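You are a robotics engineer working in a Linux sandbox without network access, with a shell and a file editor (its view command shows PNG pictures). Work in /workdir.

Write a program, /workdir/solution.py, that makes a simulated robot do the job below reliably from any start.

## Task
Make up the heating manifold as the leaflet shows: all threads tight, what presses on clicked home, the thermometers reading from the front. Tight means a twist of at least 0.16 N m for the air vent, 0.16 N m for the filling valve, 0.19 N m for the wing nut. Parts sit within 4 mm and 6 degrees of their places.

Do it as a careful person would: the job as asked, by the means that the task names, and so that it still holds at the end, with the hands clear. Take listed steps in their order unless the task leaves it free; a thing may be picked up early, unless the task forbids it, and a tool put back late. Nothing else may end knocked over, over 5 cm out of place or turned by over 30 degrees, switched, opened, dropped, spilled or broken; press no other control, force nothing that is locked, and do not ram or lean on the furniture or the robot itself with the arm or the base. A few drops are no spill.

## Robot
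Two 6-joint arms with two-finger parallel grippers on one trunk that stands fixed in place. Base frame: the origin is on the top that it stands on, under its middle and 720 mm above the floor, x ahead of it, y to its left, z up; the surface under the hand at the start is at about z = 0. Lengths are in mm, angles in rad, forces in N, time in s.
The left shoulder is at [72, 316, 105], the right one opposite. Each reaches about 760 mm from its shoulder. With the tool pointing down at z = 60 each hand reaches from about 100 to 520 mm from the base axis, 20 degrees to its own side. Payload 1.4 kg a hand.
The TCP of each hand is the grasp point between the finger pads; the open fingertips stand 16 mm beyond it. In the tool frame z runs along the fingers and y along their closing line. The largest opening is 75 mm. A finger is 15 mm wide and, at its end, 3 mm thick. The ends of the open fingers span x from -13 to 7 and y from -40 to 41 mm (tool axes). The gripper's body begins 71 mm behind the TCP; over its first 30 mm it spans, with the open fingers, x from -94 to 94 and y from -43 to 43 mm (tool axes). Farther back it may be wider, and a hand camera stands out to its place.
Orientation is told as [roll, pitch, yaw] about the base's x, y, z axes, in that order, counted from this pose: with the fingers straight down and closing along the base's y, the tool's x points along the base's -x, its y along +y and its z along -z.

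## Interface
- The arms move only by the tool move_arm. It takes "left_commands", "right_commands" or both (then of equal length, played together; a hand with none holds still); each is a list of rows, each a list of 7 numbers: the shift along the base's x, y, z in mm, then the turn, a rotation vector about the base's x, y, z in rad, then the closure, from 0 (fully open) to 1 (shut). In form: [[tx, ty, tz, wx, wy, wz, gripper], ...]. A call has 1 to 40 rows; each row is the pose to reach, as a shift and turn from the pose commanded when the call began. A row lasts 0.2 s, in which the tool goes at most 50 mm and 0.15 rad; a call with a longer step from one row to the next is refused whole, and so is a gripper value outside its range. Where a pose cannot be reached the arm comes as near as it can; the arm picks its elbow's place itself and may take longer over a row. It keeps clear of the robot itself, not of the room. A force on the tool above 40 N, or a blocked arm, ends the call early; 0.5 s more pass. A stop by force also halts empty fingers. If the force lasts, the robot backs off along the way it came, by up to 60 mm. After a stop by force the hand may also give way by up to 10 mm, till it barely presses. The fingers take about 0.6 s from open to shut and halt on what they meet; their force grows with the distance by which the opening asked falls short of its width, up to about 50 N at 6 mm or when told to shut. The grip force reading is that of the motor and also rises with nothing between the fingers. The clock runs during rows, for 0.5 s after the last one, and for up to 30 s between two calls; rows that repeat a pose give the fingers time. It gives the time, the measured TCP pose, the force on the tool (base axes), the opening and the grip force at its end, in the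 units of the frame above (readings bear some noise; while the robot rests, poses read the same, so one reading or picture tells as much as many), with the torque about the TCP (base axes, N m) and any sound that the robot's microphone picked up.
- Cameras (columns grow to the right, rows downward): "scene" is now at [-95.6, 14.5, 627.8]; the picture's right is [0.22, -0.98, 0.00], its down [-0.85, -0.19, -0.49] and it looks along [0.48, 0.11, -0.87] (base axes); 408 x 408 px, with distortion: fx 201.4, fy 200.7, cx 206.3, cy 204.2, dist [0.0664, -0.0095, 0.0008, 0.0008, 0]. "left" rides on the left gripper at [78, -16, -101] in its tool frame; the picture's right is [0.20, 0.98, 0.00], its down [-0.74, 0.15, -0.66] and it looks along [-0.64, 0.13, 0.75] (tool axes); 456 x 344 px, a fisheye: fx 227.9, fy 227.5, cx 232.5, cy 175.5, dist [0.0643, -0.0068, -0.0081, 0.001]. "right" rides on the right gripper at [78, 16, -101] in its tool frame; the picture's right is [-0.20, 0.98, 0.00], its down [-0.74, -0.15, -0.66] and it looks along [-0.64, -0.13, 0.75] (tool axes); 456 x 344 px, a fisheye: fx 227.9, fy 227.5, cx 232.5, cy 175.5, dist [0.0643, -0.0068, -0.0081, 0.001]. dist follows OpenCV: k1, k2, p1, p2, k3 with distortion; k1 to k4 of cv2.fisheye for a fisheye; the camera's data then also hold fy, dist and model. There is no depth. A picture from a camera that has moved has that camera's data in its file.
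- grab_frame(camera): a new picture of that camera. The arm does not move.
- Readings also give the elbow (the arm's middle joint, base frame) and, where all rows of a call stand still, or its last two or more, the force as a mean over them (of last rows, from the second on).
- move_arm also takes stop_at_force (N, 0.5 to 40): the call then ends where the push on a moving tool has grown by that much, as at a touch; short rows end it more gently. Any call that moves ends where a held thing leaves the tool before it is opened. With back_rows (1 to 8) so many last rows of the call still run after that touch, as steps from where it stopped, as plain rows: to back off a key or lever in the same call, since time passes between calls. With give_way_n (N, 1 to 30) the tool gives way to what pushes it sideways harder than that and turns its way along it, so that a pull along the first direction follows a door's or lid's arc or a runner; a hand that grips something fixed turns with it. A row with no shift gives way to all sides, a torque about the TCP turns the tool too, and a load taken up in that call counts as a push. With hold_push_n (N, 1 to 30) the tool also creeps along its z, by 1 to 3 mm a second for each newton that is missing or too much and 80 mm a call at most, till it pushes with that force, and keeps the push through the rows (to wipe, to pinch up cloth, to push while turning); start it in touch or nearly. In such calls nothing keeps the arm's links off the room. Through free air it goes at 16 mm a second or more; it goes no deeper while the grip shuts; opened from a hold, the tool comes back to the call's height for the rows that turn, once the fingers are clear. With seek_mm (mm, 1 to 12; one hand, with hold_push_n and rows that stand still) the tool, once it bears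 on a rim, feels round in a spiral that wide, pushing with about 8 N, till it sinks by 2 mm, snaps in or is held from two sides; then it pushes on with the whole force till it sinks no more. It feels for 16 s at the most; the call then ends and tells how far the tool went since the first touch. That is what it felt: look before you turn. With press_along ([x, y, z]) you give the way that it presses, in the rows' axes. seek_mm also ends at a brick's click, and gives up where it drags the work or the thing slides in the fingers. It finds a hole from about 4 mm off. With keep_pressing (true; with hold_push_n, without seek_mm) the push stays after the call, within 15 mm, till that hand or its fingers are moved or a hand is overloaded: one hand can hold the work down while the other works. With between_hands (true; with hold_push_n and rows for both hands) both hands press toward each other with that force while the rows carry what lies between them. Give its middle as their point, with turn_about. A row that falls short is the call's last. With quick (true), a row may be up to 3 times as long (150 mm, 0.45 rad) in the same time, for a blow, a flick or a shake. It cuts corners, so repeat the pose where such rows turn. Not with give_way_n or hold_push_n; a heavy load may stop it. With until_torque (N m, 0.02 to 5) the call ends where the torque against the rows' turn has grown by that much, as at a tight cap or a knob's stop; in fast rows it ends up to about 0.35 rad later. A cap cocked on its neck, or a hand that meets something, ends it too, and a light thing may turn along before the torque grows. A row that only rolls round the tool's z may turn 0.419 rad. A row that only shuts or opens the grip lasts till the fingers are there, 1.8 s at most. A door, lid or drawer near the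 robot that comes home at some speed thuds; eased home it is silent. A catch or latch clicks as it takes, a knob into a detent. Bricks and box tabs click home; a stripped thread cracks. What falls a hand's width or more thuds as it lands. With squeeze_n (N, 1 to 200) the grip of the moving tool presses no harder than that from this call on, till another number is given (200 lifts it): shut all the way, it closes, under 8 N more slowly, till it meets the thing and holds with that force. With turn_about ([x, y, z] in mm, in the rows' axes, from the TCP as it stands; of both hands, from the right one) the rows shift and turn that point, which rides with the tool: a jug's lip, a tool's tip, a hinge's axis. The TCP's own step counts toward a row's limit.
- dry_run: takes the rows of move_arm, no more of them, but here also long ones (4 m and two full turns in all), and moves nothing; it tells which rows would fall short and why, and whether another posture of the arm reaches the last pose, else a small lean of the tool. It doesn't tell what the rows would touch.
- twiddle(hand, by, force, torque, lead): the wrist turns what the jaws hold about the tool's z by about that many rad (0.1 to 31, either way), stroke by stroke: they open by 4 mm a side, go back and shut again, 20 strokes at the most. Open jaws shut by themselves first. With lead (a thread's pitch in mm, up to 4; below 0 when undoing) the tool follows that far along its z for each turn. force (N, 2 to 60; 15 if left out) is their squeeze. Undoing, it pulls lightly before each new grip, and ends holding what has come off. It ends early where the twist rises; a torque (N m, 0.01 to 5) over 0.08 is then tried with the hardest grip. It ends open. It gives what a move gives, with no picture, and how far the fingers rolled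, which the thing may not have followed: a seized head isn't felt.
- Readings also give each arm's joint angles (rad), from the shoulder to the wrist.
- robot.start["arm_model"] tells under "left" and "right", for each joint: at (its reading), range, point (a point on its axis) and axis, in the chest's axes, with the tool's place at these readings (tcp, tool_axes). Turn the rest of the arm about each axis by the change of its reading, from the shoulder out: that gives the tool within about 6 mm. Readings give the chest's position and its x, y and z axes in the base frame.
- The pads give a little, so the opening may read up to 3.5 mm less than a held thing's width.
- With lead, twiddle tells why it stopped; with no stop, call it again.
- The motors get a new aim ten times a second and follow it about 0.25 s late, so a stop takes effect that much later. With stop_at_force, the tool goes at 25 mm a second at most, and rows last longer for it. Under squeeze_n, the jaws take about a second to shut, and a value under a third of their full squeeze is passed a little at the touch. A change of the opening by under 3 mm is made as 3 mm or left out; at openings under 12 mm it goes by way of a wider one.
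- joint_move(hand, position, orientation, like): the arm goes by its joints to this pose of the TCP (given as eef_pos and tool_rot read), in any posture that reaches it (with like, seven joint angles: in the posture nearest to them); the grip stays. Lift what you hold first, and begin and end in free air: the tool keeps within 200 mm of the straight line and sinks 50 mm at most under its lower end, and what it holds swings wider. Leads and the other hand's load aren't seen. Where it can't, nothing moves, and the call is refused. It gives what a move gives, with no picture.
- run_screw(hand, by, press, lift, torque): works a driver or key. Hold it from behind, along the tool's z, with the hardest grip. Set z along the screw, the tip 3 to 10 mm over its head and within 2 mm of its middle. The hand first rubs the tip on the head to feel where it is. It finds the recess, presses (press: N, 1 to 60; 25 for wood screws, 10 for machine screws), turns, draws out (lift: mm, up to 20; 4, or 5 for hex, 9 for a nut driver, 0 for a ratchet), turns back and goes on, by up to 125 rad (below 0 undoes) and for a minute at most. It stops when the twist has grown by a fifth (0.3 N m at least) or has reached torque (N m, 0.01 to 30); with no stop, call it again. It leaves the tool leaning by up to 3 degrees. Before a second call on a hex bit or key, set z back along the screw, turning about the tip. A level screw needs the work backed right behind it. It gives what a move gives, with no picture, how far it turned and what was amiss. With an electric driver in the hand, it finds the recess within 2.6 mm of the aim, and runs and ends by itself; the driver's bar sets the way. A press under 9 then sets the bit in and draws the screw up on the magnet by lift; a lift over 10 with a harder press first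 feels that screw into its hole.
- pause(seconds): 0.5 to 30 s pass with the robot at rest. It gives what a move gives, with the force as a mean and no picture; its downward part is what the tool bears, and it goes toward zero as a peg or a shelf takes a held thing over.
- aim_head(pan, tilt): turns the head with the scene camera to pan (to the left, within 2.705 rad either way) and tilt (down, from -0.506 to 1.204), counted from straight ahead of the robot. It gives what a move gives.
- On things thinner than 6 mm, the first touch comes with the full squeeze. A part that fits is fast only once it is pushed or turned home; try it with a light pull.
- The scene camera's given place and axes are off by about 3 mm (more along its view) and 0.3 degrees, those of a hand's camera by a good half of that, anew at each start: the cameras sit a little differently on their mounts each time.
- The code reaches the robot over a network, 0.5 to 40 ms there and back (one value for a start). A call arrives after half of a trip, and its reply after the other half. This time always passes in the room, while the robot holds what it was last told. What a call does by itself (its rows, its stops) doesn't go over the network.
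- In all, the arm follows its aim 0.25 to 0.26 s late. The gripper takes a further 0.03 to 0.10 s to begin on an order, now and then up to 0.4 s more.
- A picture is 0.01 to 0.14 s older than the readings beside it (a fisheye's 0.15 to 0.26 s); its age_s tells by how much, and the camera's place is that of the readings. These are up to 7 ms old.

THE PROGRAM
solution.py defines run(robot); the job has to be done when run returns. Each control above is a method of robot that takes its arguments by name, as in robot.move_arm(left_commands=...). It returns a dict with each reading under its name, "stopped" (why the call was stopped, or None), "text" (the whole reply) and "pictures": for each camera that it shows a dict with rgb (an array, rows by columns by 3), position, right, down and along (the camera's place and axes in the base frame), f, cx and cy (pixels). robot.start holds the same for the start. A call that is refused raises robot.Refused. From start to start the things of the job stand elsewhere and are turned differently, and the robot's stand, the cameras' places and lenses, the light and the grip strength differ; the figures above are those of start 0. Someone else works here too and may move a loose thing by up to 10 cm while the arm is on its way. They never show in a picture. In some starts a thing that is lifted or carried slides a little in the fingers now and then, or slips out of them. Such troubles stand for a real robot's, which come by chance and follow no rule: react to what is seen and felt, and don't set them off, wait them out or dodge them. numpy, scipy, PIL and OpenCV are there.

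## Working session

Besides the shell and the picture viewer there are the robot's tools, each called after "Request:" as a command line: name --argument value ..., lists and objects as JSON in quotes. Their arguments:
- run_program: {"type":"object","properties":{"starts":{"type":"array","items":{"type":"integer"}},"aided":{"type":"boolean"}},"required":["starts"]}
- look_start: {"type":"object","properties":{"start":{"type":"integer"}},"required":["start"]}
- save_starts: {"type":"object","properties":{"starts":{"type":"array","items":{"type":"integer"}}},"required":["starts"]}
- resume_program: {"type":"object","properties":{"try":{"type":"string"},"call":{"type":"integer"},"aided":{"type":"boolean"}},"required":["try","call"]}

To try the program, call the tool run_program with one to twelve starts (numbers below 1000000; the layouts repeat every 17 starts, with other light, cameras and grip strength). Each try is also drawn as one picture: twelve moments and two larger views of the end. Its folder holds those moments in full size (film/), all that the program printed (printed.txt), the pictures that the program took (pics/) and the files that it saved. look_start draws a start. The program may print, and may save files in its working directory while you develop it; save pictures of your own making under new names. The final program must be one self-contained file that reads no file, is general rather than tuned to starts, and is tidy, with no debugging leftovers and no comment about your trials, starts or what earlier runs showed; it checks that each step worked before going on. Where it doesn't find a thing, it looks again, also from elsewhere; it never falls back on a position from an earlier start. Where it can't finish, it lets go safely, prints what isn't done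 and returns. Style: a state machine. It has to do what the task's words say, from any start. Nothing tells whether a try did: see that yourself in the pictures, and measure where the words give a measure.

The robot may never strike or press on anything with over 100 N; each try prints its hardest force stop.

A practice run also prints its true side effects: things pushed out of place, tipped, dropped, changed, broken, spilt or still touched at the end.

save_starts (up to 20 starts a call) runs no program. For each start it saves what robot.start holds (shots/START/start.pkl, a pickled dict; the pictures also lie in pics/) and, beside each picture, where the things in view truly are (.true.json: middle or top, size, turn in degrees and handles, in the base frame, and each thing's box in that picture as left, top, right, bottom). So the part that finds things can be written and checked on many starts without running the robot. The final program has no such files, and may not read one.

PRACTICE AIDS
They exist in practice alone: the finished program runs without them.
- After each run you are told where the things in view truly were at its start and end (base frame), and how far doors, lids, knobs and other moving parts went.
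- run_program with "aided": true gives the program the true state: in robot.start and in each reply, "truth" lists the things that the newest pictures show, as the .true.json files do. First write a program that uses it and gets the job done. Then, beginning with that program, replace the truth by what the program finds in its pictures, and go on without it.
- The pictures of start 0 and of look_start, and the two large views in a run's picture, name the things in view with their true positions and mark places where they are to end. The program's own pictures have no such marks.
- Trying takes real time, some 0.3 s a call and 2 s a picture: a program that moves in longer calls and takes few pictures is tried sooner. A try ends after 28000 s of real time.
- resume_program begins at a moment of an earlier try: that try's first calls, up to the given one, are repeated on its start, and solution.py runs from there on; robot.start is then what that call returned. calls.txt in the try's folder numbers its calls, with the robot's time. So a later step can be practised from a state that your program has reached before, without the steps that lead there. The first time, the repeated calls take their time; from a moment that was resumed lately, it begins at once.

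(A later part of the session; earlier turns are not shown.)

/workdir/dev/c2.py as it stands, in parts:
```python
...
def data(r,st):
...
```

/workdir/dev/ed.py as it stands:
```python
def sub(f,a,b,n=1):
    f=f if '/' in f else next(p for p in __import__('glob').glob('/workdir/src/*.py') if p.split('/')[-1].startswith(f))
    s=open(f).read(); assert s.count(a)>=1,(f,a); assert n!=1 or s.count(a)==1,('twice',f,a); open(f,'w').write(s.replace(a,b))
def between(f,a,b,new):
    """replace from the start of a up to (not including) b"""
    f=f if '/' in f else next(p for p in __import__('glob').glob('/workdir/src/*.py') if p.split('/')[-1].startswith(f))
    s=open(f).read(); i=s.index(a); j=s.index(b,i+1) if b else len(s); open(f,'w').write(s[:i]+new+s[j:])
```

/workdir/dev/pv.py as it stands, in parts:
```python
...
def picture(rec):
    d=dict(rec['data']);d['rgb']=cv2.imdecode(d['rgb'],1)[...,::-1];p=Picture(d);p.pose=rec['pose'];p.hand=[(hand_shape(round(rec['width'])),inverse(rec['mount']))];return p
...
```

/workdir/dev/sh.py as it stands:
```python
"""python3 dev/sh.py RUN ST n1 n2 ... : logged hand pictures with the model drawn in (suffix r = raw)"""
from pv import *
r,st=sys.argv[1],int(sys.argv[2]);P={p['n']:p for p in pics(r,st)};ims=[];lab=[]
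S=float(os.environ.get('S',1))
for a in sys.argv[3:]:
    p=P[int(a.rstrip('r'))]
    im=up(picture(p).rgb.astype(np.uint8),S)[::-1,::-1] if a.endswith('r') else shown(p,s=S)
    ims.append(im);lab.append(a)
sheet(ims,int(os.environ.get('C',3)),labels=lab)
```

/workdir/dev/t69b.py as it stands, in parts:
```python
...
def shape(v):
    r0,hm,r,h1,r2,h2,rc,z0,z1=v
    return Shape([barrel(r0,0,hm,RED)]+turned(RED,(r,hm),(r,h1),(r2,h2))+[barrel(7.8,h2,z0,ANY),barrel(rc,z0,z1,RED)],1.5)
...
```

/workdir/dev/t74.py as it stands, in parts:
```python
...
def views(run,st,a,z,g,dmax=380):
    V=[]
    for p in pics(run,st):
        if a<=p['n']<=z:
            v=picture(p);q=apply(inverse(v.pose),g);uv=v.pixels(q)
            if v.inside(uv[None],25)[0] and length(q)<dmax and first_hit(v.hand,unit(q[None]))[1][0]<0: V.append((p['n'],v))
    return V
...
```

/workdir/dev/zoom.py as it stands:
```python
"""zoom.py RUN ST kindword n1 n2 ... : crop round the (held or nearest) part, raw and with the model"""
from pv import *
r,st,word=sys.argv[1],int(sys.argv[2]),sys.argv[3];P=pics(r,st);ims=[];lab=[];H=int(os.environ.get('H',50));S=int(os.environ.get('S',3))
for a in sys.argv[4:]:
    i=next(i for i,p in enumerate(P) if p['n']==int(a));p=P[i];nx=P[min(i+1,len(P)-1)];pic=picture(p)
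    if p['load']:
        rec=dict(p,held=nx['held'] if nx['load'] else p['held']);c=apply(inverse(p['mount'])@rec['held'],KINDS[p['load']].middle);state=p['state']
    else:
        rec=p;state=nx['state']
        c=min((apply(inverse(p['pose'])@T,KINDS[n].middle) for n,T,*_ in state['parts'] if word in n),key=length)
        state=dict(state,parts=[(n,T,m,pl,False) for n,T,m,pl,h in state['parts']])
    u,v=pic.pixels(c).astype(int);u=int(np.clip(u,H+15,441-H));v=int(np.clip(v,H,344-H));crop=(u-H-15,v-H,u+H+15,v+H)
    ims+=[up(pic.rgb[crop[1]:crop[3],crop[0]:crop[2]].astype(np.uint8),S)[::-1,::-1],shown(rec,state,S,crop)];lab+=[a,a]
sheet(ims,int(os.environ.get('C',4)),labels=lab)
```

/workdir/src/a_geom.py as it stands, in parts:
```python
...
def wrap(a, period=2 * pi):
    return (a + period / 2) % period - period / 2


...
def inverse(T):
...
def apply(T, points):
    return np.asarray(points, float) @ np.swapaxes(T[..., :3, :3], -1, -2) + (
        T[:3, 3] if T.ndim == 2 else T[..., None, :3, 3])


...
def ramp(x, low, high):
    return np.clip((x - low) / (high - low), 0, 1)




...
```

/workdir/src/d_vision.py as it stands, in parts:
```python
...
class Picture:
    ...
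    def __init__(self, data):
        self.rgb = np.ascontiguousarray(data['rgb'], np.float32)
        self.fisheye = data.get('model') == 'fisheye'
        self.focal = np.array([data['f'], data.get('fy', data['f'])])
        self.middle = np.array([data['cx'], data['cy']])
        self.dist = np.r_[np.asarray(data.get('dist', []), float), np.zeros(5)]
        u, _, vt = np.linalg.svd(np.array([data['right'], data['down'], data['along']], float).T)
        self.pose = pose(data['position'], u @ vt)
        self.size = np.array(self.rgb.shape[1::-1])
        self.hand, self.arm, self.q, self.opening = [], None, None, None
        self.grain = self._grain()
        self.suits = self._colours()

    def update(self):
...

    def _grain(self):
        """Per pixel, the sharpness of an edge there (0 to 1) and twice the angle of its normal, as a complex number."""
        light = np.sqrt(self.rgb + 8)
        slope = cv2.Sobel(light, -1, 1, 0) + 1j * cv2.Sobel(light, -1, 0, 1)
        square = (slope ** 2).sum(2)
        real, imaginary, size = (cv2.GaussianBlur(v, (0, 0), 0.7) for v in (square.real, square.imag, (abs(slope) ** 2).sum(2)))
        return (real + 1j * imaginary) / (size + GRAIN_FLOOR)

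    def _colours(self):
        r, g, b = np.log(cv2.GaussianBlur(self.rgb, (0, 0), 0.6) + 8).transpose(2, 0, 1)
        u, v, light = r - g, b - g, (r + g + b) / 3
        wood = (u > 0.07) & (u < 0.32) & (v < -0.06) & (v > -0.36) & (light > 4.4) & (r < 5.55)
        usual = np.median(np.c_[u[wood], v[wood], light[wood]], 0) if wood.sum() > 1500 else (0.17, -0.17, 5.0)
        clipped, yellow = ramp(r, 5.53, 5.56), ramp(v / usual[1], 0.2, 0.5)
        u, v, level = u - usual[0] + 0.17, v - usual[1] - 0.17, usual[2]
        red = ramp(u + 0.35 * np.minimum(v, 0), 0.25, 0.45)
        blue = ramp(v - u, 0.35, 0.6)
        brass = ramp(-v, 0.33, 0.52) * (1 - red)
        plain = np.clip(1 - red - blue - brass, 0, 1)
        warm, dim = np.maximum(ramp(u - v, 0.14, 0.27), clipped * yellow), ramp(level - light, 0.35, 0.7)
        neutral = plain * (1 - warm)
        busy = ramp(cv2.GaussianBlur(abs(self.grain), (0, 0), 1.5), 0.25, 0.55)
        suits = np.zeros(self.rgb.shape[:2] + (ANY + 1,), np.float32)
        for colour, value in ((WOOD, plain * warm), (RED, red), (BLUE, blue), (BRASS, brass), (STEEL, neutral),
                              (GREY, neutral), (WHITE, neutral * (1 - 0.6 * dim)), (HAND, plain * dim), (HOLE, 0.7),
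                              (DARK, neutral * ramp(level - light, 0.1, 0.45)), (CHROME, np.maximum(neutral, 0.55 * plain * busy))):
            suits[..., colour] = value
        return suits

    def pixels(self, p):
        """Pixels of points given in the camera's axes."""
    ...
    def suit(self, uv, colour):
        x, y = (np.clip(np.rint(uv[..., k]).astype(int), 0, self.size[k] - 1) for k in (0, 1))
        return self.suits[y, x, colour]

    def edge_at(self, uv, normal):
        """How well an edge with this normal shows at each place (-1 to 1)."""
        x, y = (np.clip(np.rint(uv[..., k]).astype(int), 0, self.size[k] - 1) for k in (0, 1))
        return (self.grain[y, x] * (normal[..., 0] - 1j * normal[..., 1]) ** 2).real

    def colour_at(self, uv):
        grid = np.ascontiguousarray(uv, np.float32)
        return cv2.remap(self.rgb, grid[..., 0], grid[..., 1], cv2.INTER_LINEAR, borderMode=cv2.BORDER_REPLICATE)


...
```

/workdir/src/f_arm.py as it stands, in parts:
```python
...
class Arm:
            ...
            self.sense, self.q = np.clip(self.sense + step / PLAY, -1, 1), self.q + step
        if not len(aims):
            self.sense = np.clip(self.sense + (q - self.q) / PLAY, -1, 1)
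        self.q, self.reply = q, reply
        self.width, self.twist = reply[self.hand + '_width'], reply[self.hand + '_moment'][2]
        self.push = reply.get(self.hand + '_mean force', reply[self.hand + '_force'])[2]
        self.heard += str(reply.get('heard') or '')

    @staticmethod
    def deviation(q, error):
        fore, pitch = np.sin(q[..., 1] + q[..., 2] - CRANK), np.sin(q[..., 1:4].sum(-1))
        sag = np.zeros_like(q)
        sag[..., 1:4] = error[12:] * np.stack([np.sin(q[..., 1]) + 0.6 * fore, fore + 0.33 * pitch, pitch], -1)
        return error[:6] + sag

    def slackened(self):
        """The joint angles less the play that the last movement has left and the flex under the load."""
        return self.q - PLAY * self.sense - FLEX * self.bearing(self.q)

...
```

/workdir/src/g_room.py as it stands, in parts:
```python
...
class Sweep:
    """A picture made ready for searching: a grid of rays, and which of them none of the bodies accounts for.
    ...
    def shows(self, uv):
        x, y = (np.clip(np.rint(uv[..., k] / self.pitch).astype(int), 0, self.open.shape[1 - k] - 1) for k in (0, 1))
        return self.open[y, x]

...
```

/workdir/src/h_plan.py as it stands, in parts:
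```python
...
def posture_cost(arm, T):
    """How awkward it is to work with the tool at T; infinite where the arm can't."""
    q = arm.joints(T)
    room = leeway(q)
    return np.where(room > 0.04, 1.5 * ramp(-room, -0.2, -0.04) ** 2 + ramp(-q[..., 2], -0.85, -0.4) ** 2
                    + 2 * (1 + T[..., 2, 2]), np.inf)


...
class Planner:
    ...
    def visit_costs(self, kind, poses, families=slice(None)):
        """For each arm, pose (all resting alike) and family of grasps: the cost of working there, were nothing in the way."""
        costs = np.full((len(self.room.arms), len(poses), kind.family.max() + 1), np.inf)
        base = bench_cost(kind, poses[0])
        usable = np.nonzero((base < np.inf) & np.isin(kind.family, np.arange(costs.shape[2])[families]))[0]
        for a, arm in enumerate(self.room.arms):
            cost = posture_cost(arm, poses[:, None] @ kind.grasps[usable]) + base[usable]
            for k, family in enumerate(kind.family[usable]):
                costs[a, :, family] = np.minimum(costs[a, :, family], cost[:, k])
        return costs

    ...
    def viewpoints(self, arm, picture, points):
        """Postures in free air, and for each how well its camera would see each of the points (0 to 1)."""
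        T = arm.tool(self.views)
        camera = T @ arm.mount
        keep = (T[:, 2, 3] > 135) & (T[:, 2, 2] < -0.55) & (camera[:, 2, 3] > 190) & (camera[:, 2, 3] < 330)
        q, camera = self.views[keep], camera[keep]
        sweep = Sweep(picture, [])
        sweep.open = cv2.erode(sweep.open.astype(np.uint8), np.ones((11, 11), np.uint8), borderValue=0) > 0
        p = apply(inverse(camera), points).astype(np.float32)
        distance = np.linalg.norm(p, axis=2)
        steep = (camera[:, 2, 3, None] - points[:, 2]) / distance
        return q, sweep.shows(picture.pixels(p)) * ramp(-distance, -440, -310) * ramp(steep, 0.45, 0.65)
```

```bash
cd /workdir; cat src/c_parts.py src/b_shape.py
```

```text
# ------------------------------------------------------------------------------ the parts and the hand
# A part's frame has its origin in the middle of its underside and z up, as it sits in the finished manifold.
# The manifold's frame lies on the table between the two bars, with x away from the robot.

PLATE_TOP, RAIL_TOP, STUD_TOP = 4.0, 21.0, 81.0
BAR_X, STUD_Y, END_Y, UNIT_X = 55.0, 120.0, 160.0, 114.3
STUD_TIPS = np.array([(0, y, STUD_TOP) for y in (-STUD_Y, STUD_Y)])
CIRCUITS = (75.0, 25.0, -25.0, -75.0)
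BAR_TOP, BLOCK_TOP, DIAL_TOP = 39.0, 42.0, 26.1
CLAMP_UNDER, CLAMP_TOP = 11.0, 17.0
BAR_Z = RAIL_TOP - 2.0
CLAMP_Z = BAR_Z + BAR_TOP - CLAMP_UNDER


def plate_solids():
    top = PLATE_TOP
    solids = [box(-90, 145, -150, 150, 0, top, GREY), box(30, 80, -100, 100, top, top + 0.1, RED),
              box(-80, -30, -100, 100, top, top + 0.1, BLUE)]
    for y in (-STUD_Y, STUD_Y):
        solids += [box(-84, 84, y - 10, y + 10, top, RAIL_TOP, DARK), barrel(4, RAIL_TOP, STUD_TOP, STEEL, y=y)]
        solids += [box(x - 3.5, x + 3.5, y - 10, y + 10, RAIL_TOP, 37.8, DARK) for x in (-78.4, -31.7, 31.7, 78.4)]
    for s in (-1, 1):
        solids += [box(UNIT_X + 22.8 * s, UNIT_X + 25.5 * s, -58.5, 58.5, top, 10.3, DARK),
                   box(UNIT_X - 22.8, UNIT_X + 22.8, 55.8 * s, 58.5 * s, top, 10.3, DARK)]
    return solids


def bar_solids(colour, spigot):
    solids = [prism(chamfered(18, 18, 5) + (0, 21), 1, -133, 133, STEEL)]
    for s in (-1, 1):
        solids += [prism(chamfered(21, 21, 4.8) + (0, 21), 1, 133 * s, 181.7 * s, colour),
                   barrel(5.1, BLOCK_TOP, 51.7, BRASS, y=END_Y * s)]
    for y in CIRCUITS:
        solids += [barrel(spigot, BAR_TOP, 47.3, BRASS, y=y)]
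        solids += moved([barrel(12.3, 18, 26, BRASS, sides=6), barrel(10.2, 26, 37.4, BRASS)],
                        shift(0, y, 21) @ spin(EY, -pi / 2))
    return solids + moved([barrel(14, 181.7, 200, BRASS, sides=6)], shift(z=21) @ spin(EX, -pi / 2))


def unit_solids():
    wall, top = (np.insert(chamfered(22 - e, 55 - e, 2), 2, z, 1) for e, z in ((0, 31.6), (1.1, 32.7)))
    return [prism(wall[:, :2], 2, 0, 31.6, WHITE), Solid(wall, top, WHITE), box(-8, 8, -40, 40, 32.7, 33, DARK)]


def clamp_solids():
    return [box(-78, 78, -10, 10, CLAMP_TOP - 0.4, CLAMP_TOP, GREY), barrel(5, CLAMP_TOP, CLAMP_TOP + 0.05, HOLE),
            box(-77.9, 77.9, -9.9, 9.9, CLAMP_UNDER, CLAMP_TOP - 0.4, ANY)] + [
            box(x - 1, x + 1, -9.9, 9.9, 0, CLAMP_UNDER, ANY) for x in (-76.9, 76.9)]


def nut_solids():
    wing = np.array([(7, 1.9), (16.2, 5.9), (21.9, 14.6), (20.5, 22.4), (14.2, 21.9), (7, 11)])
    return ([barrel(9, 0, 11.8, CHROME), barrel(4.35, -0.05, 11.85, CHROME)]
            + [prism(wing * (s, 1), 0, -1.9, 1.9, CHROME) for s in (-1, 1)])


def turned(colour, *profile):
    """A round body whose outline runs through these pairs of radius and height."""
    return [barrel(r0, z0, z1, colour, top=r1) for (r0, z0), (r1, z1) in zip(profile, profile[1:])]


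def thermometer_solids(colour):
    return ([barrel(10, 0, 10.8, ANY)] + turned(colour, (20, 10.8), (20, 24.4), (18.5, 25.9))
            + [barrel(17.3, 25.9, DIAL_TOP, WHITE)])


METER = ([barrel(13.2, 0, 7, RED)] + turned(RED, (13.8, 7), (13.8, 16.4), (12, 18.3))
         + [barrel(7.8, 18.3, 53.7, ANY), barrel(8.3, 53.7, 55.9, RED)])
ACTUATOR = ([barrel(17.8, 0, 9.7, GREY)] + turned(WHITE, (17.2, 9.7), (20, 12.4), (20, 42.8), (16.7, 46.1))
            + [barrel(10.5, 46.1, 49, BLUE)])
VALVE = [barrel(13.7, 0, 21.4, BRASS, sides=6), barrel(14.9, 23.6, 42.2, BLUE)]
VENT = ([barrel(13, 0, 12.4, BRASS, sides=6)] + turned(BRASS, (13.3, 12.4), (16.5, 15.6), (16.5, 47.1), (14.8, 48.8))
        + [barrel(4.7, 48.8, 57, DARK)])
LEAFLET = Shape(moved([box(0, 303, -211, 211, -3, 0, WHITE)], spin(EY, -pi / 3)), 6)


def grasp(point, azimuth, tilt, depth, roll=0.0):
    """The tool pose that has this point of a part between the pads, depth behind the fingertips."""
    return (shift(*point) @ spin(EZ, azimuth) @ pose(R=TOOL_DOWN) @ spin(EY, tilt) @ spin(EX, roll)
            @ shift(depth / 4 - 2, 0, depth - FINGERTIP))


class Kind:
    """One sort of part: its shape, how it can lie, where it can be held, and how it is joined.

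    keys are points with a telling colour, patches its red and blue pieces. holds are (point, azimuth of the closing
    line, width, depth); the azimuth is None where the part is round. turns is the number of ways round that it may sit,
    entry how deep it goes onto its place. leans are the tilts of its axis in which it can lie, the usual one last, and
    topple is the tilt, in steps of GRASP_STEP, from which it just rights itself when it is stood up. margin is the
    least gap between the fingers and what stands out beside a hold.
    """

    def __init__(self, name, count, solids, keys, holds, joint, turns, entry, leans=(), topple=0.0, weight=0.6, margin=0.0):
        self.name, self.count, self.keys, self.joint, self.entry = name, count, keys, joint, entry
        self.shape, self.weight = Shape(solids, 1.5 if leans else 2.5), weight
        self.size = self.shape.high - self.shape.low
        self.middle = np.array([0, 0, self.size[2] / 2])
        self.skin = self.shape.skin(260)
        self.patches = [self.shape.skin(80, list(run)) for colour, run in
                        itertools.groupby(range(len(solids)), lambda k: solids[k].colour) if colour in (RED, BLUE)]
        self.round = holds[0][1] is None
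        self.turns = np.array([spin(EZ, 2 * pi * k / turns) for k in range(turns)])
        self.alike, self.dial = self.round and turns > 1, self.round and turns == 1
        self.mix_ups = [np.eye(4)] + [spin(EZ, pi)] * (turns == 1 and not self.round)
        self.rests = [np.eye(4)]
        for lean in leans:
            lying = spin(EY, lean) @ shift(z=-self.middle[2])
            self.rests.append(shift(z=-apply(lying, self.shape.corners)[:, 2].min()) @ lying)
        self.leaning_costs = 4 * (np.arange(math.ceil(topple) + 1) / max(topple, 1)) ** 1.5
        self.hull = spread_out(np.vstack([self.shape.corners[::3], self.skin[0]]), 150, 7)
        self._list_grasps(holds, margin)

    def _list_grasps(self, holds, margin):
        """Tool poses in the part's frame. Those that differ only by a turn of a round part share a family.

        A loose grasp takes a lying part from any side, or a long one askew; it is only good for fetching a far part.
        first is the first grasp of each family, steeper the family that is one step nearer to the part's axis.
        """
        def clear(G, width):
            return self.shape.distance(apply(G, hand_balls('right', width + 5 + 2 * margin)[:, :3])).min() > margin

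        lies = len(self.rests) > 1
        rows, steps, around, skin = [], 18 if lies else 8, np.arange(24) * pi / 12, self.shape.skin(2000)[0]
        for (point, azimuth, width, depth), k in itertools.product(holds, range(-steps, steps + 1)):
            family = len(rows)
            for a in around if azimuth is None else (azimuth, azimuth + pi):
                G = grasp(point, a, k * GRASP_STEP, depth)
                if self.round or clear(G, width):
                    rows.append((G, width, family if self.alike else len(rows), False))
        point, azimuth, _, depth = holds[0]
        if lies:
            point, depth, azimuths, rolls = apply(self.rests[-1], self.middle), 6, around, (0, -0.15, 0.15)
        else:
            azimuths, rolls = () if self.round else (azimuth, azimuth + pi), (-0.45, -0.3, -0.15, 0.15, 0.3, 0.45)
        for a, tilt, roll in itertools.product(azimuths, 0.855 * np.sin(np.linspace(-1.4, 1.4, 15)), rolls):
            G = inverse(self.rests[-1]) @ grasp(point, a, tilt, depth, roll)
            p = apply(inverse(G), skin)
            width = 2 * math.ceil(np.abs(p[(np.abs(p[:, 0]) < (30 if lies else 7)) & (p[:, 2] < FINGERTIP + 2), 1]).max() - 0.3)
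            lift = max(0.0, 1 - apply(self.rests[-1] @ G, hand_balls('right', width + 16)[:8, :3])[:, 2].min())
            if width < OPEN - 14 and lift < 4 and (lies or clear(G, width)):
                rows.append((inverse(self.rests[-1]) @ shift(z=lift) @ self.rests[-1] @ G, width, len(rows), True))
        self.grasps, self.widths, family, self.loose = (np.array(column) for column in zip(*rows))
        _, self.first, self.family = np.unique(family, return_index=True, return_inverse=True)
        self.steeper = np.arange(len(self.first))
        if lies:
            firm = np.nonzero(~self.loose[self.first])[0]
            axes = self.grasps[self.first[firm], :3, :3]
            tilted = axes @ np.array([rotation(EY * -np.sign(round(R[2, 0], 6)) * GRASP_STEP) for R in axes])
            self.steeper[firm] = firm[np.linalg.norm(tilted[:, None] - axes, axis=(2, 3)).argmin(1)]

    def levelled(self, T):
        """The same pose, but for a turn about the part's own axis that can't be seen."""
        if abs(T[2, 2]) > 0.7 or not (self.round or T[2, 0] > 0):
            return T
        return T @ spin(EZ, math.atan2(-T[2, 1], -T[2, 0]) if self.round else pi)


SIDE = {'right': 1, 'left': -1}
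OPEN = 75.0
FINGERTIP, GRASP_STEP = 15.0, pi / 24
FINGER = ((14.2, -3.2, 7.1, -0.3, 2.7), (7.5, -11.8, 6.7, 0.0, 4.0), (-11.1, -28.6, 6.7, 0.9, 6.3),
          (-44.2, -56.1, 7.2, 2.4, 17.8), (-68.0, -85.0, 10.0, 3.0, 23.0))
TOOL_DOWN = np.diag([-1.0, 1.0, -1.0])
CAMERA = np.array([86.0, 17.0, -110.0])


def finger_rings(opening, s):
    """Cross-sections of a finger; FINGER lists height, back, front, inner face and thickness of each."""
    return np.array([[(back, s * (opening / 2 + inner + t * thick), z), (front, s * (opening / 2 + inner + u * thick), z)][k]
                     for z, back, front, inner, thick in FINGER
                     for k, t, u in ((0, 0, 0), (1, 0, 0), (1, 0, 1), (0, 0.8, 0))]).reshape(-1, 4, 3)


@functools.lru_cache(None)
def hand_shape(opening):
    solids = [box(-94, 16, -46, 46, -95, -68, HAND, edges=False), barrel(30, -170, -95, HAND, x=-44, edges=False)]
    for s in (-1, 1):
        rings = finger_rings(opening, s)
        solids += [Solid(rings[k], rings[k + 1], HAND, edges=k < 3) for k in range(len(rings) - 1)]
    return Shape(solids)


@functools.lru_cache(None)
def hand_balls(hand, opening):
    """Balls (x, y, z, radius in the tool's frame) that stand for the hand in tests of clearance."""
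    balls = []
    for s in (-1, 1):
        rings = finger_rings(opening, s)
        for level in (0, 1, 1.4, 1.8, 2.2, 2.6, 3, 3.5, 4):
            k = min(int(level), 3)
            a, b, c, d = rings[k] + (level - k) * (rings[k + 1] - rings[k])
            across = np.linspace(0, 1, 2 if level < 1 else 3 if level < 2 else 4)[:, None]
            balls += [(*p, 0) for p in [*(a + across * (b - a)), *(d + across * (c - d))] + [(a + d) / 2] * (level > 2)]
    balls += [(x, y, -81, r) for x, r in ((-91, 18), (-42, 12), (-2, 12)) for y in (r - 44, 0, 44 - r)]
    balls += [(-44, 0, z, 32) for z in (-115, -150)]
    lens = CAMERA * (1, SIDE[hand], 1)
    balls += [(*lens, 19)] + [(*(lens + t * ((-14, 0, -125) - lens)), 9) for t in (0.35, 0.65)]
    return np.array(balls)


def bar_kind(name, colour, spigot):
    return Kind(name, 1, bar_solids(colour, spigot), [((0, y, 21), colour) for y in (-157, 157)],
                [((0, 0, 27.5), pi / 2, 36, 8)], 'lay', 1, 18, weight=6.8, margin=3.5)


def thermometer_kind(name, colour):
    return Kind(name, 1, thermometer_solids(colour), [((0, 0, 26), WHITE)], [((0, 0, 19), None, 40, 8)], 'press', 1, 10.8)


KINDS = {kind.name: kind for kind in (
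    bar_kind('red bar', RED, 7.5), bar_kind('blue bar', BLUE, 11.7),
    Kind('control unit', 1, unit_solids(), [((0, 0, 33), DARK)], [((0, 0, 22), pi / 2, 44, 10)], 'press', 2, 6.3,
         weight=2.2),
    Kind('clamp', 2, clamp_solids(), [((0, 0, 17), GREY)], [((0, 0, 15), 0, 20, 8)], 'lay', 2, 23.5),
    Kind('actuator', 4, ACTUATOR, [((0, 0, 27), WHITE)], [((0, 0, 28), None, 40, 9)], 'press', 24, 8.3, [1.58], 3),
    thermometer_kind('red thermometer', RED), thermometer_kind('blue thermometer', BLUE),
    Kind('air vent', 1, VENT, [((0, 0, 30), BRASS)], [((0, 0, 31), None, 33, 9)], 'screw', 24, 9.7, [1.58], 1.5),
    Kind('filling valve', 1, VALVE, [((0, 0, 33), BLUE)], [((0, 0, 32), None, 30, 8)], 'screw', 24, 9.7, [pi / 2], 2),
    Kind('flow meter', 4, METER, [((0, 0, 9), RED)], [((0, 0, 12.5), None, 28, 7)], 'press', 24, 8.3, [1.71], 2),
    Kind('wing nut', 2, nut_solids(), [((0, 0, 8), CHROME)], [((0, 0, 16.8), 0, 44, 5), ((0, 0, 7.5), pi / 2, 18, 5)],
         'screw', 24, 17, [2.0, pi / 2], 4))}
# --------------------------------------------------------------------------------------- solid models

WOOD, RED, BLUE, BRASS, WHITE, DARK, STEEL, GREY, CHROME, HAND, HOLE, ANY = range(12)
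SIDES = 24


class Solid:
    """A convex piece of one colour, spanned by two rings of corners."""

    def __init__(self, low, high, colour, edges=True):
        self.low, self.high = np.array(low, float), np.array(high, float)
        self.colour, self.edges = colour, edges and colour != ANY

    def moved(self, T):
        return Solid(apply(T, self.low), apply(T, self.high), self.colour, self.edges)

    def planes(self):
        low, high = self.low, self.high
        low2, high2 = np.roll(low, -1, 0), np.roll(high, -1, 0)
        normal = unit(np.vstack([np.cross(high2 - low, high - low2),
                                 np.cross(low, low2).sum(0), np.cross(high, high2).sum(0)]))
        on = np.vstack([(low + low2 + high + high2) / 4, low.mean(0), high.mean(0)])
        normal *= np.sign((normal * (on - on.mean(0))).sum(1))[:, None]
        return normal, (normal * on).sum(1)


def box(x0, x1, y0, y1, z0, z1, colour, edges=True):
    ring = [(x0, y0), (x1, y0), (x1, y1), (x0, y1)]
    return Solid([(x, y, z0) for x, y in ring], [(x, y, z1) for x, y in ring], colour, edges=edges)


def barrel(r, z0, z1, colour, top=None, x=0.0, y=0.0, sides=SIDES, edges=True):
    a = 2 * pi * np.arange(sides) / sides
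    grow = 1.005 if sides > 8 else 1.0
    rings = [np.c_[x + k * grow * np.cos(a), y + k * grow * np.sin(a), np.full(sides, z)]
             for k, z in ((r, z0), (r if top is None else top, z1))]
    return Solid(*rings, colour, edges)


def prism(corners, axis, start, end, colour):
    """The polygon with these corners, drawn out along one of the three axes."""
    return Solid(*[np.insert(np.array(corners, float), axis, at, 1) for at in (start, end)], colour)


def chamfered(a, b, c):
    return np.array([(a, b - c), (a - c, b), (c - a, b), (-a, b - c), (-a, c - b), (c - a, -b), (a - c, -b), (a, c - b)])


def moved(solids, T):
    return [s.moved(T) for s in solids]


class Shape:
    """A set of solids, prepared for ray casting, distance queries and edge fitting."""

    def __init__(self, solids, spacing=2.0):
        self.solids, self.spacing = solids, spacing
        self.colour = np.array([s.colour for s in solids], int)
        self.normal = np.zeros((len(solids), SIDES + 2, 3))
        self.offset = np.full((len(solids), SIDES + 2), 1e6)
        self.centre, self.radius = np.zeros((len(solids), 3)), np.zeros(len(solids))
        for i, s in enumerate(solids):
            normal, offset = s.planes()
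            self.normal[i, :len(normal)], self.offset[i, :len(normal)] = normal, offset
            corners = np.vstack([s.low, s.high])
            self.centre[i] = corners.mean(0)
            self.radius[i] = np.linalg.norm(corners - self.centre[i], axis=1).max()
        self.corners = np.vstack([np.vstack([s.low, s.high]) for s in solids])
        self.low, self.high = self.corners.min(0), self.corners.max(0)
        self._edges = None

    def edges(self):
        """Points along all edges: place, direction, the two faces' normals and the solid's number."""
        if self._edges is None:
            out = []
            for i, s in enumerate(self.solids):
                if not s.edges:
                    continue
                n, face = len(s.low), self.normal[i]
                k = np.arange(n)
                a = np.vstack([s.low, s.high, s.low])
                b = np.vstack([np.roll(s.low, -1, 0), np.roll(s.high, -1, 0), s.high])
                second = np.r_[np.full(n, n), np.full(n, n + 1), (k - 1) % n]
                count = np.maximum(1, np.round(np.linalg.norm(b - a, axis=1) / self.spacing)).astype(int)
                e = np.repeat(np.arange(3 * n), count)
                t = (np.arange(len(e)) - np.repeat(np.cumsum(count) - count, count) + 0.5) / count[e]
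                out.append((a[e] + t[:, None] * (b - a)[e], unit(b - a)[e], face[e % n], face[second[e]],
                            np.full(len(e), i)))
            self._edges = [np.concatenate(column) for column in zip(*out)]
        return self._edges

    def skin(self, count, numbers=None):
        """Points spread evenly over the surface (of these solids), with their normals, colours and the area of each."""
        faces = []
        for number in range(len(self.solids)) if numbers is None else numbers:
            s, normal = self.solids[number], self.normal[number]
            k, low, high = np.arange(len(s.low)), s.low, s.high
            low2, high2 = np.roll(low, -1, 0), np.roll(high, -1, 0)
            triangles = ((low, low2, high), (high, high2, low2),
                         (low, low2, 0 * low + low.mean(0)), (high, high2, 0 * high + high.mean(0)))
            faces.append((np.concatenate([np.stack(t, 1) for t in triangles]),
                          normal[np.r_[k, k, 0 * k + len(k), 0 * k + len(k) + 1]], np.full(4 * len(k), s.colour)))
        corner, normal, colour = (np.concatenate(column) for column in zip(*faces))
        area = np.linalg.norm(np.cross(corner[:, 1] - corner[:, 0], corner[:, 2] - corner[:, 0]), axis=1) / 2
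        face = np.searchsorted(np.cumsum(area), (np.arange(count) + 0.5) / count * area.sum())
        point = np.einsum('nk,nkj->nj', np.random.default_rng(0).dirichlet(np.ones(3), count), corner[face])
        outer = self.distance(point + 0.03 * normal[face]) > 0.015
        return point[outer], normal[face[outer]], colour[face[outer]], area.sum() / count

    def cast(self, origin, rays):
        """Distance to, and number of, the first solid that each unit ray meets (inf and -1 for none)."""
        to = self.centre - origin
        ray, solid = np.nonzero((to * to).sum(1) - np.maximum(rays @ to.T, 0) ** 2 < self.radius ** 2)
        depth, hit = np.full(len(rays), np.inf), np.full(len(rays), -1)
        if len(ray):
            rate = np.einsum('pfk,pk->pf', self.normal[solid], rays[ray]) + 1e-12
            t = (self.offset - self.normal @ origin)[solid] / rate
            enter, leave = np.where(rate < 0, t, -np.inf).max(1), np.where(rate > 0, t, np.inf).min(1)
            order = np.nonzero((enter < leave) & (enter > 0))[0]
            order = order[np.argsort(-enter[order])]
            depth[ray[order]], hit[ray[order]] = enter[order], solid[order]
        return depth, hit

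    def distance(self, points, reach=30.0):
        """Signed distance of each point from the shape, near enough, and at most reach."""
        out = np.full(len(points), reach)
        near = np.nonzero(np.all((points > self.low - reach) & (points < self.high + reach), 1))[0]
        if len(near):
            p = points[near]
            square = (p * p).sum(1)[:, None] - 2 * p @ self.centre.T + (self.centre ** 2).sum(1)
            point, solid = np.nonzero(square < (self.radius + reach) ** 2)
            d = (np.einsum('pfk,pk->pf', self.normal[solid], p[point]) - self.offset[solid]).max(1)
            np.minimum.at(out, near[point], d)
        return out
```

```bash
cd /workdir; sed -n 1,30p src/a_geom.py; cat dev/fake.py | head -70; cat dev/pv.py; cat dev/land.py; cat dev/ed.py
```

```text
"""Assembles a four-circuit heating manifold with two arms.

The job is a state machine (class Job) that walks through the steps of the leaflet. Every step is
look -> plan -> pick -> fit -> check. Parts are found and measured by fitting their solid models to the
pictures; moves are planned on an exact model of the arms and corrected with the hand cameras.
Lengths are in mm, angles in rad. A pose is a 4 x 4 matrix.
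"""
import functools
import itertools
import math
from math import cos, pi, sin

import cv2
import numpy as np

# ---------------------------------------------------------------------------------------------- poses

EX, EY, EZ = np.eye(3)


def unit(v):
    v = np.asarray(v, float)
    return v / (np.linalg.norm(v, axis=-1, keepdims=True) + 1e-12)


def length(v):
    return float(np.linalg.norm(v))


def wrap(a, period=2 * pi):
"""offline stand-in robot: python3 dev/fake.py START [program]"""
import sys,os,pickle,json,glob,time
sys.path.insert(0,'/workdir/dev')
from tk import *
COL={WOOD:(205,172,140),RED:(190,35,30),BLUE:(40,80,200),BRASS:(200,160,60),WHITE:(235,235,235),DARK:(45,45,48),STEEL:(185,185,188),GREY:(150,150,152),HAND:(35,35,35),HOLE:(120,120,120),ANY:(170,170,170)}
NAMES={'red-ended bar':'red bar','blue-ended bar':'blue bar'}
def layout(st):
    f=f'/workdir/v/layouts.pkl'
    L=pickle.load(open(f,'rb')) if os.path.exists(f) else {}
    if st%17 in L: return L[st%17]
    from crops import truth
    parts=[]
    for t in truth(st):
        n=NAMES.get(t['name'],t['name'])
        if n not in KINDS: continue
        if 'thermo' in n: t['yaw']+=90
        k=KINDS[n];rest=k.rests[-1] if len(k.rests)>1 and abs(t['centre'][2]-k.middle[2])>1.9 or n=='wing nut' else k.rests[0]
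        m=apply(rest,k.middle);parts.append((n,shift(t['centre'][0],t['centre'][1])@spin(EZ,np.radians(t['yaw']+90*('bar' in n or 'unit' in n or 'clamp' in n)))@shift(-m[0],-m[1])@rest))
    y={0:55,1:-46,4:-150}[st%17]
    return dict(plate=shift(402,y),leaflet=shift(605,y-20),parts=parts)
class Thing:
    def __init__(s,n,T): s.kind=KINDS[n];s.shape=s.kind.shape;s.pose=T;s.hand=None;s.fixed=False
class Fake:
    class Refused(Exception): pass
    def __init__(s,st):
        s.rng=np.random.default_rng(st);s.s0=pickle.load(open(f'/workdir/shots/{st%17}/start.pkl','rb'));L=layout(st)
        s.things=[Thing(*p[:2]) for p in L['parts']];s.plate=L['plate'];s.fixed=[(Shape(plate_solids()),L['plate']),(LEAFLET,L['leaflet'])]
        s.t=0;s.pan=0.222;s.arm={}
        for h in SIDE:
            a=Arm(type('R',(),dict(start=s.s0)),h);a.error=USUAL_ERROR+np.r_[s.rng.normal(size=6),np.random.default_rng(st).normal(size=9)]*ERROR_SPREAD*.6
            a.nominal=a.mount;a.mount=nudged(a.mount,s.rng.normal(size=6)*[1.5,1.5,1.5,.002,.002,.002]);a.cmd=forward(h,a.q);a.moment=np.zeros(3);s.arm[h]=a
        s.rays={};s.start=s.reply();s.start['pictures']=s.s0['pictures'];s.clock=time.process_time()
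    def reply(s,stopped=None,text=''):
        o=dict(stopped=stopped,text=text,t=s.t)
        for h,a in s.arm.items():
            T=forward(h,a.q);o.update({h+'_eef_pos':T[:3,3].round(1),h+'_tool_rot':np.round(roll_pitch_yaw(T),3),h+'_width':a.width,h+'_force':s.rng.normal(size=3)*.5,h+'_mean force':s.rng.normal(size=3)*.2,h+'_moment':a.moment,h+'_grasp_force':20.0*any(t.hand==h for t in s.things)})
        if getattr(s,'heard',None): o['heard']=s.heard;s.heard=None
        s.clock=time.process_time();return o
    def think(s): s.t+=min(30,time.process_time()-s.clock)
    def step(s,h,T):
        a=s.arm[h];aim=backward(h,T)
        if leeway(aim)<0: return 'falls short'
        fr=FRICTION+s.rng.normal(size=6)*.003;q=np.clip(a.q,aim-fr,aim+fr);q=np.where(np.abs(aim-a.aim)>1e-3,q,a.q);a.aim=aim
        q0=a.q;a.sense=np.clip(a.sense+(q-a.q)/PLAY,-1,1);a.q=q;a.cmd=T;a.moment=np.zeros(3)
        for t in s.things:
            if t.hand==h:
                P=inverse(s.plate)@a.tool()@t.held;pl=min((p for p in leaflet_places() if p.kind is t.kind),key=lambda p:length((p.pose(Body(None,np.eye(4)))-P)[:2,3]));S=pl.pose(Body(None,np.eye(4)));off=length((S-P)[:2,3])
                if off<12:
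                    t.inside=getattr(t,'inside',False) and P[2,3]<S[2,3]+t.kind.entry or off<1.3
                    if t.inside and t.kind.joint=='screw': t.turned=getattr(t,'turned',0)-wrap(heading((a.tool()@t.held)[:3,0])-heading(t.pose[:3,0]));a.moment[2]=.7*(t.turned>8)
                    fl=S[2,3]+(t.kind.entry if not t.inside else max(0,5-getattr(t,'turned',0)) if t.kind.joint=='screw' else 0)
                    if t.inside and t.kind.joint=='press' and P[2,3]<fl-15: s.heard='snap'
                    for _ in range(3):
                        pen=fl-(inverse(s.plate)@a.tool()@t.held)[2,3]
                        if pen>0: a.q=a.q+np.eye(6)[1]*pen/a.sink(a.q,t.held[:3,3])
                    if t.inside and P[2,3]<fl+1:
                        for _ in range(2): a.q=a.q+np.r_[0,0,0,np.linalg.lstsq(a.rates(a.q,t.held[:3,3])[:2,3:5],(s.plate@S-a.tool()@t.held)[:2,3],rcond=None)[0],0]
        tool=a.tool()
        for t in s.things:
            if t.hand==h: t.pose=tool@t.held
        P=hand_balls(h,round(a.width));p=apply(tool,P[:,:3]);g=(p[:,2]-P[:,3]).min();w='table'
        for sh,B,n in [(*f,'fixture') for f in s.fixed]+[(t.shape,t.pose,t.kind.name) for t in s.things if t.hand!=h]:
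            d=(sh.distance(apply(inverse(B),p),40)-P[:,3]).min()
            if d<g: g,w=d,n
        if g<-1.5: print('   FAKE: %s hand %.1f into %s at t=%.0f'%(h,g,w,s.t))
    def grip(s,h,w):
        a=s.arm[h];tool=a.tool();mine=[t for t in s.things if t.hand==h]
        if mine:
            t=mine[0]
            if w>a.width+1: t.hand=None;a.width=w;s.release(t)
"""helpers to read a run's logged pictures"""
from tk import *
def records(f):
    f=open(f,'rb');out=[]
    while True:
        try: out.append(pickle.load(f))
        except Exception: return out
def rundir(r,st): return f'/workdir/v/f{st}' if r=='f' else f'/workdir/runs/{int(r):03d}_start{st}'
def pics(r,st): return records(rundir(r,st)+'/pics.pkl')
def calls(r,st): return records(rundir(r,st)+'/calls.pkl')
def picture(rec):
    d=dict(rec['data']);d['rgb']=cv2.imdecode(d['rgb'],1)[...,::-1];p=Picture(d);p.pose=rec['pose'];p.hand=[(hand_shape(round(rec['width'])),inverse(rec['mount']))];return p
PLATE=Shape(plate_solids(),4)
def bodies_of(state,parts=True):
    B=[Body(PLATE,state['plate']),Body(LEAFLET,state['leaflet'])]
    for n,T,m,place,held in state['parts'] if parts else []:
        if not held: b=Body(KINDS[n].shape,T,KINDS[n],m);b.place=place;B.append(b)
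    return B
def shown(rec,state=None,s=1,crop=None):
    p=picture(rec);items=in_camera(p,bodies_of(state or rec['state']))
    if rec['load']: items=[(KINDS[rec['load']].shape,inverse(rec['mount'])@rec['held'])]+items
    return overlay(p,items,s,crop,others=p.hand,allv=True)
def job_at(rec,state=None,st=0):
    """a Job in the state logged with this picture, and the picture"""
    L=state or rec['state'];s0=pickle.load(open(f'/workdir/shots/{st%17}/start.pkl','rb'));b=Job(type('R',(),dict(start=s0,Refused=KeyError)));room=b.room
    room.plate=Body(b.plate,L['plate']);room.leaflet=Body(LEAFLET,L['leaflet']);room.parts=[]
    for a,e in zip(b.arms,L['arms']): a.error,a.mount,a.sense,a.q=e;a.would_pass=lambda p:True
    arm=next(a for a in b.arms if a.hand==rec['hand']);arm.width=rec['width']
    for n,T,m,pl,h in L['parts']:
        p=Body(KINDS[n].shape,T,KINDS[n],m);room.parts.append(p)
        if pl: p.place=next(x for x in b.places if x.label==pl);p.place.part=p;p.place.done=pl!=L['place']
        if h: arm.load,arm.held=p,rec['held']
    b.place=next((x for x in b.places if x.label==L['place']),None)
    pic=picture(rec);pic.arm=arm;pic.q=rec['q'];return b,arm,pic
"""landings: offsets along (u) and across (v) the view before and after each lowering"""
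import re,sys,numpy as np,glob
num=r'-?\d*\.?\d+(?:e-?\d+)?'
def rows(f):
    kind=None;out=[];L=open(f).read().split('\n');scr=False;n=0
    for i,l in enumerate(L):
        m=re.match(r' *\d+ +\d+ PLAN (.*?) \[',l)
        if m: kind=re.sub(r'(left|right) | \d','',m.group(1));n=0
        if 'scrub 0' in l: scr=True
        if ' lowered ' in l:
            v=[float(x) for x in re.findall(num,l[l.index('['):])]
            nx=next((x for x in L[i+1:i+8] if 'SEEN' in x),None)
            if nx is None: continue
            s=[float(x) for x in re.findall(num,nx[nx.index('['):])];a=s[-1];R=np.array([[np.cos(a),np.sin(a)],[-np.sin(a),np.cos(a)]])
            out.append((kind,n,scr,R@v[:2],v[2],v[-1],R@s[:2],s[2],np.hypot(*s[3:5]),int(l.split()[1])));scr=False;n+=1
    return out
if __name__=='__main__':
    K={}
    for r in sys.argv[2:]:
        for f in sorted(glob.glob('/workdir/runs/%03d_start*/log.txt'%int(r))):
            for x in rows(f): K.setdefault(x[0],[]).append((f.split('/')[3].replace('_start','/'),)+x)
    for k,v in K.items():
        if not re.search(sys.argv[1],k): continue
        print(k)
        last=None
        for w,_,n,scr,p,z,F,s,zs,t,c in v:
            if n==0: print('\n  ' if last else '  ',w,end=' ');last=1
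            print(('s%.0f'%zs if scr else '(%.1f %.1f %.1f)'%(*s,zs)),end=' ')
        print()
def sub(f,a,b,n=1):
    f=f if '/' in f else next(p for p in __import__('glob').glob('/workdir/src/*.py') if p.split('/')[-1].startswith(f))
    s=open(f).read(); assert s.count(a)>=1,(f,a); assert n!=1 or s.count(a)==1,('twice',f,a); open(f,'w').write(s.replace(a,b))
def between(f,a,b,new):
    """replace from the start of a up to (not including) b"""
    f=f if '/' in f else next(p for p in __import__('glob').glob('/workdir/src/*.py') if p.split('/')[-1].startswith(f))
    s=open(f).read(); i=s.index(a); j=s.index(b,i+1) if b else len(s); open(f,'w').write(s[:i]+new+s[j:])
```

```bash
cd /workdir; cp -r src bak/src_0050; cat > /tmp/e1.py <<'EOF'
from ed import *
sub('d_', "self.rgb = np.ascontiguousarray(data['rgb'], np.float32)", "self.rgb = np.ascontiguousarray(data['rgb'])")
sub('d_', """        self.grain = self._grain()
        self.suits = self._colours()
""", "")
sub('d_', '''    def _grain(self):
''', '''    @functools.lru_cache(2)
    def layers(self):
        """The picture in floats, its grain and its colours. These are bulky, so only the latest ones are kept."""
        rgb = self.rgb.astype(np.float32)
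        grain = self._grain(rgb)
        return rgb, grain, self._colours(rgb, grain)

    @staticmethod
    def _grain(rgb):
''')
sub('d_', "np.sqrt(self.rgb + 8)", "np.sqrt(rgb + 8)")
sub('d_', "    def _colours(self):\n", "    @staticmethod\n    def _colours(rgb, grain):\n")
sub('d_', "cv2.GaussianBlur(self.rgb, (0, 0), 0.6)", "cv2.GaussianBlur(rgb, (0, 0), 0.6)")
sub('d_', "abs(self.grain)", "abs(grain)")
sub('d_', "np.zeros(self.rgb.shape[:2]", "np.zeros(rgb.shape[:2]")
sub('d_', "return self.suits[y, x, colour]", "return self.layers()[2][y, x, colour]")
sub('d_', "(self.grain[y, x] *", "(self.layers()[1][y, x] *")
sub('d_', "cv2.remap(self.rgb, grid", "cv2.remap(self.layers()[0], grid")
sub('h_', """            cost = posture_cost(arm, poses[:, None] @ kind.grasps[usable]) + base[usable]
            for k, family in enumerate(kind.family[usable]):
                costs[a, :, family] = np.minimum(costs[a, :, family], cost[:, k])
""", """            for some in batches(usable, 1 + 20000 // len(poses)):
                cost = posture_cost(arm, poses[:, None] @ kind.grasps[some]) + base[some]
                for k, family in enumerate(kind.family[some]):
                    costs[a, :, family] = np.minimum(costs[a, :, family], cost[:, k])
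""")
between('h_', "        q, camera = self.views[keep], camera[keep]\n", None, '''        sweep, sight = Sweep(picture, []), []
        sweep.open = cv2.erode(sweep.open.astype(np.uint8), np.ones((11, 11), np.uint8), borderValue=0) > 0
        for some in batches(camera[keep], 200):
            p = apply(inverse(some), points).astype(np.float32)
            distance = np.linalg.norm(p, axis=2)
            steep = (some[:, 2, 3, None] - points[:, 2]) / distance
            sight.append(np.float32(sweep.shows(picture.pixels(p)) * ramp(-distance, -440, -310) * ramp(steep, 0.45, 0.65)))
        return self.views[keep], np.concatenate(sight)
''')
sub('a_', "def wrap(a,", "def batches(items, size):\n    return (items[k:k + size] for k in range(0, len(items), size))\n\n\ndef wrap(a,")
EOF
PYTHONPATH=dev python3 /tmp/e1.py; cat dev/tk.py | head -30; cat dev/p1.py; grep -n "suits\|\.grain\|\.rgb" dev/tk.py dev/sh.py dev/zoom.py dev/fake.py | head
```

```text
import sys,glob,pickle,time,json,os
sys.path.insert(0,'/workdir/dev')
from vw import sheet,up
import numpy as np
np.set_printoptions(precision=3,suppress=True,linewidth=220)
def log(*a): pass
for _f in sorted(glob.glob('/workdir/src/*.py')): exec(compile(open(_f).read(),_f,'exec'))
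def overlay(pic,items,s=3,crop=None,flip=True,others=(),ground=WOOD,allv=False):
    im=up(pic.rgb.astype(np.uint8),s).copy();UV=[]
    for sh,T in items:
        oth=[x for x in items if x[0] is not sh or x[1] is not T]+list(others)
        if allv:
            point,along,fa,fb,solid=sh.edges();sg=point-inverse(T)[:3,3];idx=np.nonzero((fa*sg).sum(1)*(fb*sg).sum(1)<0)[0]
            p=apply(T,point[idx]);d,_=first_hit([(sh,T)]+oth,unit(p));idx=idx[d>np.linalg.norm(p,axis=1)-1.5]
        else: idx=outline(pic,sh,T,oth,ground)[0]
        uv=pic.pixels(apply(T,sh.edges()[0][idx]));UV.append(uv)
        for u,v in (uv+0.5)*s-0.5: cv2.circle(im,(int(round(u)),int(round(v))),1 if s>2 else 0,(0,255,0),-1)
    if crop is not None:
        if np.isscalar(crop):
            c=pic.pixels(apply(items[0][1],items[0][0].corners.mean(0)));crop=(c[0]-crop,c[1]-crop,c[0]+crop,c[1]+crop)
        x0,y0,x1,y1=[int(v) for v in crop];P=400
        im=cv2.copyMakeBorder(im,P*s,P*s,P*s,P*s,cv2.BORDER_CONSTANT)[(y0+P)*s:(y1+P)*s,(x0+P)*s:(x1+P)*s].copy()
    return im[::-1,::-1] if flip and pic.fisheye else im
def bundle(make,P,free,views,iters=3,span=2.5,spacing=2.0,verbose=True,ground=WOOD,pstd=3.0):
    """views: list of dict(pic,T,prior,others,anchor)"""
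    P=dict(P);P0=dict(P)
    for it in range(iters):
        cache={}
        def get(arg):
            if arg not in cache:
"""offline planner test on surveyed layouts"""
from pv import *
def goals(plate): return [(p.kind.name,p.pose(Body(None,plate))) for p in leaflet_places()]
def test(st,L):
    s0=pickle.load(open(f'/workdir/shots/{st%17}/start.pkl','rb'));b=Bench(type('R',(),dict(start=s0)));room=b.room
    room.plate=Body(b.plate,L['plate']);room.leaflet=Body(LEAFLET,L['leaflet']);room.parts=[Body(KINDS[p[0]].shape,p[1],KINDS[p[0]],1) for p in L['parts']]
    for a in b.arms: a.q=PARKED.copy()
    out=['shadow: '+' '.join('%s %d'%(p.kind.name,d) for p in room.parts for d in [room.from_bars(apply(p.pose,p.kind.hull)).min()] if d<32)]
    for n,goal in goals(L['plate']):
        C=[p for p in room.parts if p.kind.name==n and p.place is None]
        if not C: out.append(n+' none');continue
        part=C[0];txt=n+' (%d,%d)'%tuple(part.middle[:2]);t=time.time()
        for k in range(5):
            m=b.planner.plan(part,goal)
            if m is None: txt+=' FAIL';break
            m.final=m.stops is None;m.targets=goal@part.kind.turns if m.final else np.array([shift(z=-apply(T,part.shape.corners)[:,2].min())@T for T in m.stops]);G=part.kind.grasps[m.number];i,c=b.planner.placing(m.arm,part,m.targets,G,part.kind.widths[m.number],m.final)
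            if i is None: txt+=' NOPLACE';break
            i=m.targets[i]
            txt+=' | %s %.1f t%d>%d'%(m.arm.hand[0],m.cost,np.degrees(np.arccos(-(part.pose@G)[2,2])),np.degrees(np.arccos(-(i@G)[2,2])))+'L'*int(part.kind.loose[m.number]);part.pose=i;part.pose=part.settled(part.middle+EZ)
            if m.final: break
            txt+=' (%d,%d)'%tuple(part.middle[:2])
        part.pose=goal;part.place=1;out.append(txt+' %.0fs'%(time.time()-t))
    return out
if __name__=='__main__':
    for a in sys.argv[1:]:
        r,st=a.split(':');print(a);print('\n'.join(test(int(st),pickle.load(open(rundir(r,int(st))+'/state.pkl','rb')))))
dev/tk.py:9:    im=up(pic.rgb.astype(np.uint8),s).copy();UV=[]
dev/tk.py:64:    return np.array([COL[k] for k in range(ANY+1)],np.uint8)[col].reshape(p.rgb.shape)[::-1,::-1]
dev/sh.py:7:    im=up(picture(p).rgb.astype(np.uint8),S)[::-1,::-1] if a.endswith('r') else shown(p,s=S)
dev/zoom.py:13:    ims+=[up(pic.rgb[crop[1]:crop[3],crop[0]:crop[2]].astype(np.uint8),S)[::-1,::-1],shown(rec,state,S,crop)];lab+=[a,a]
```

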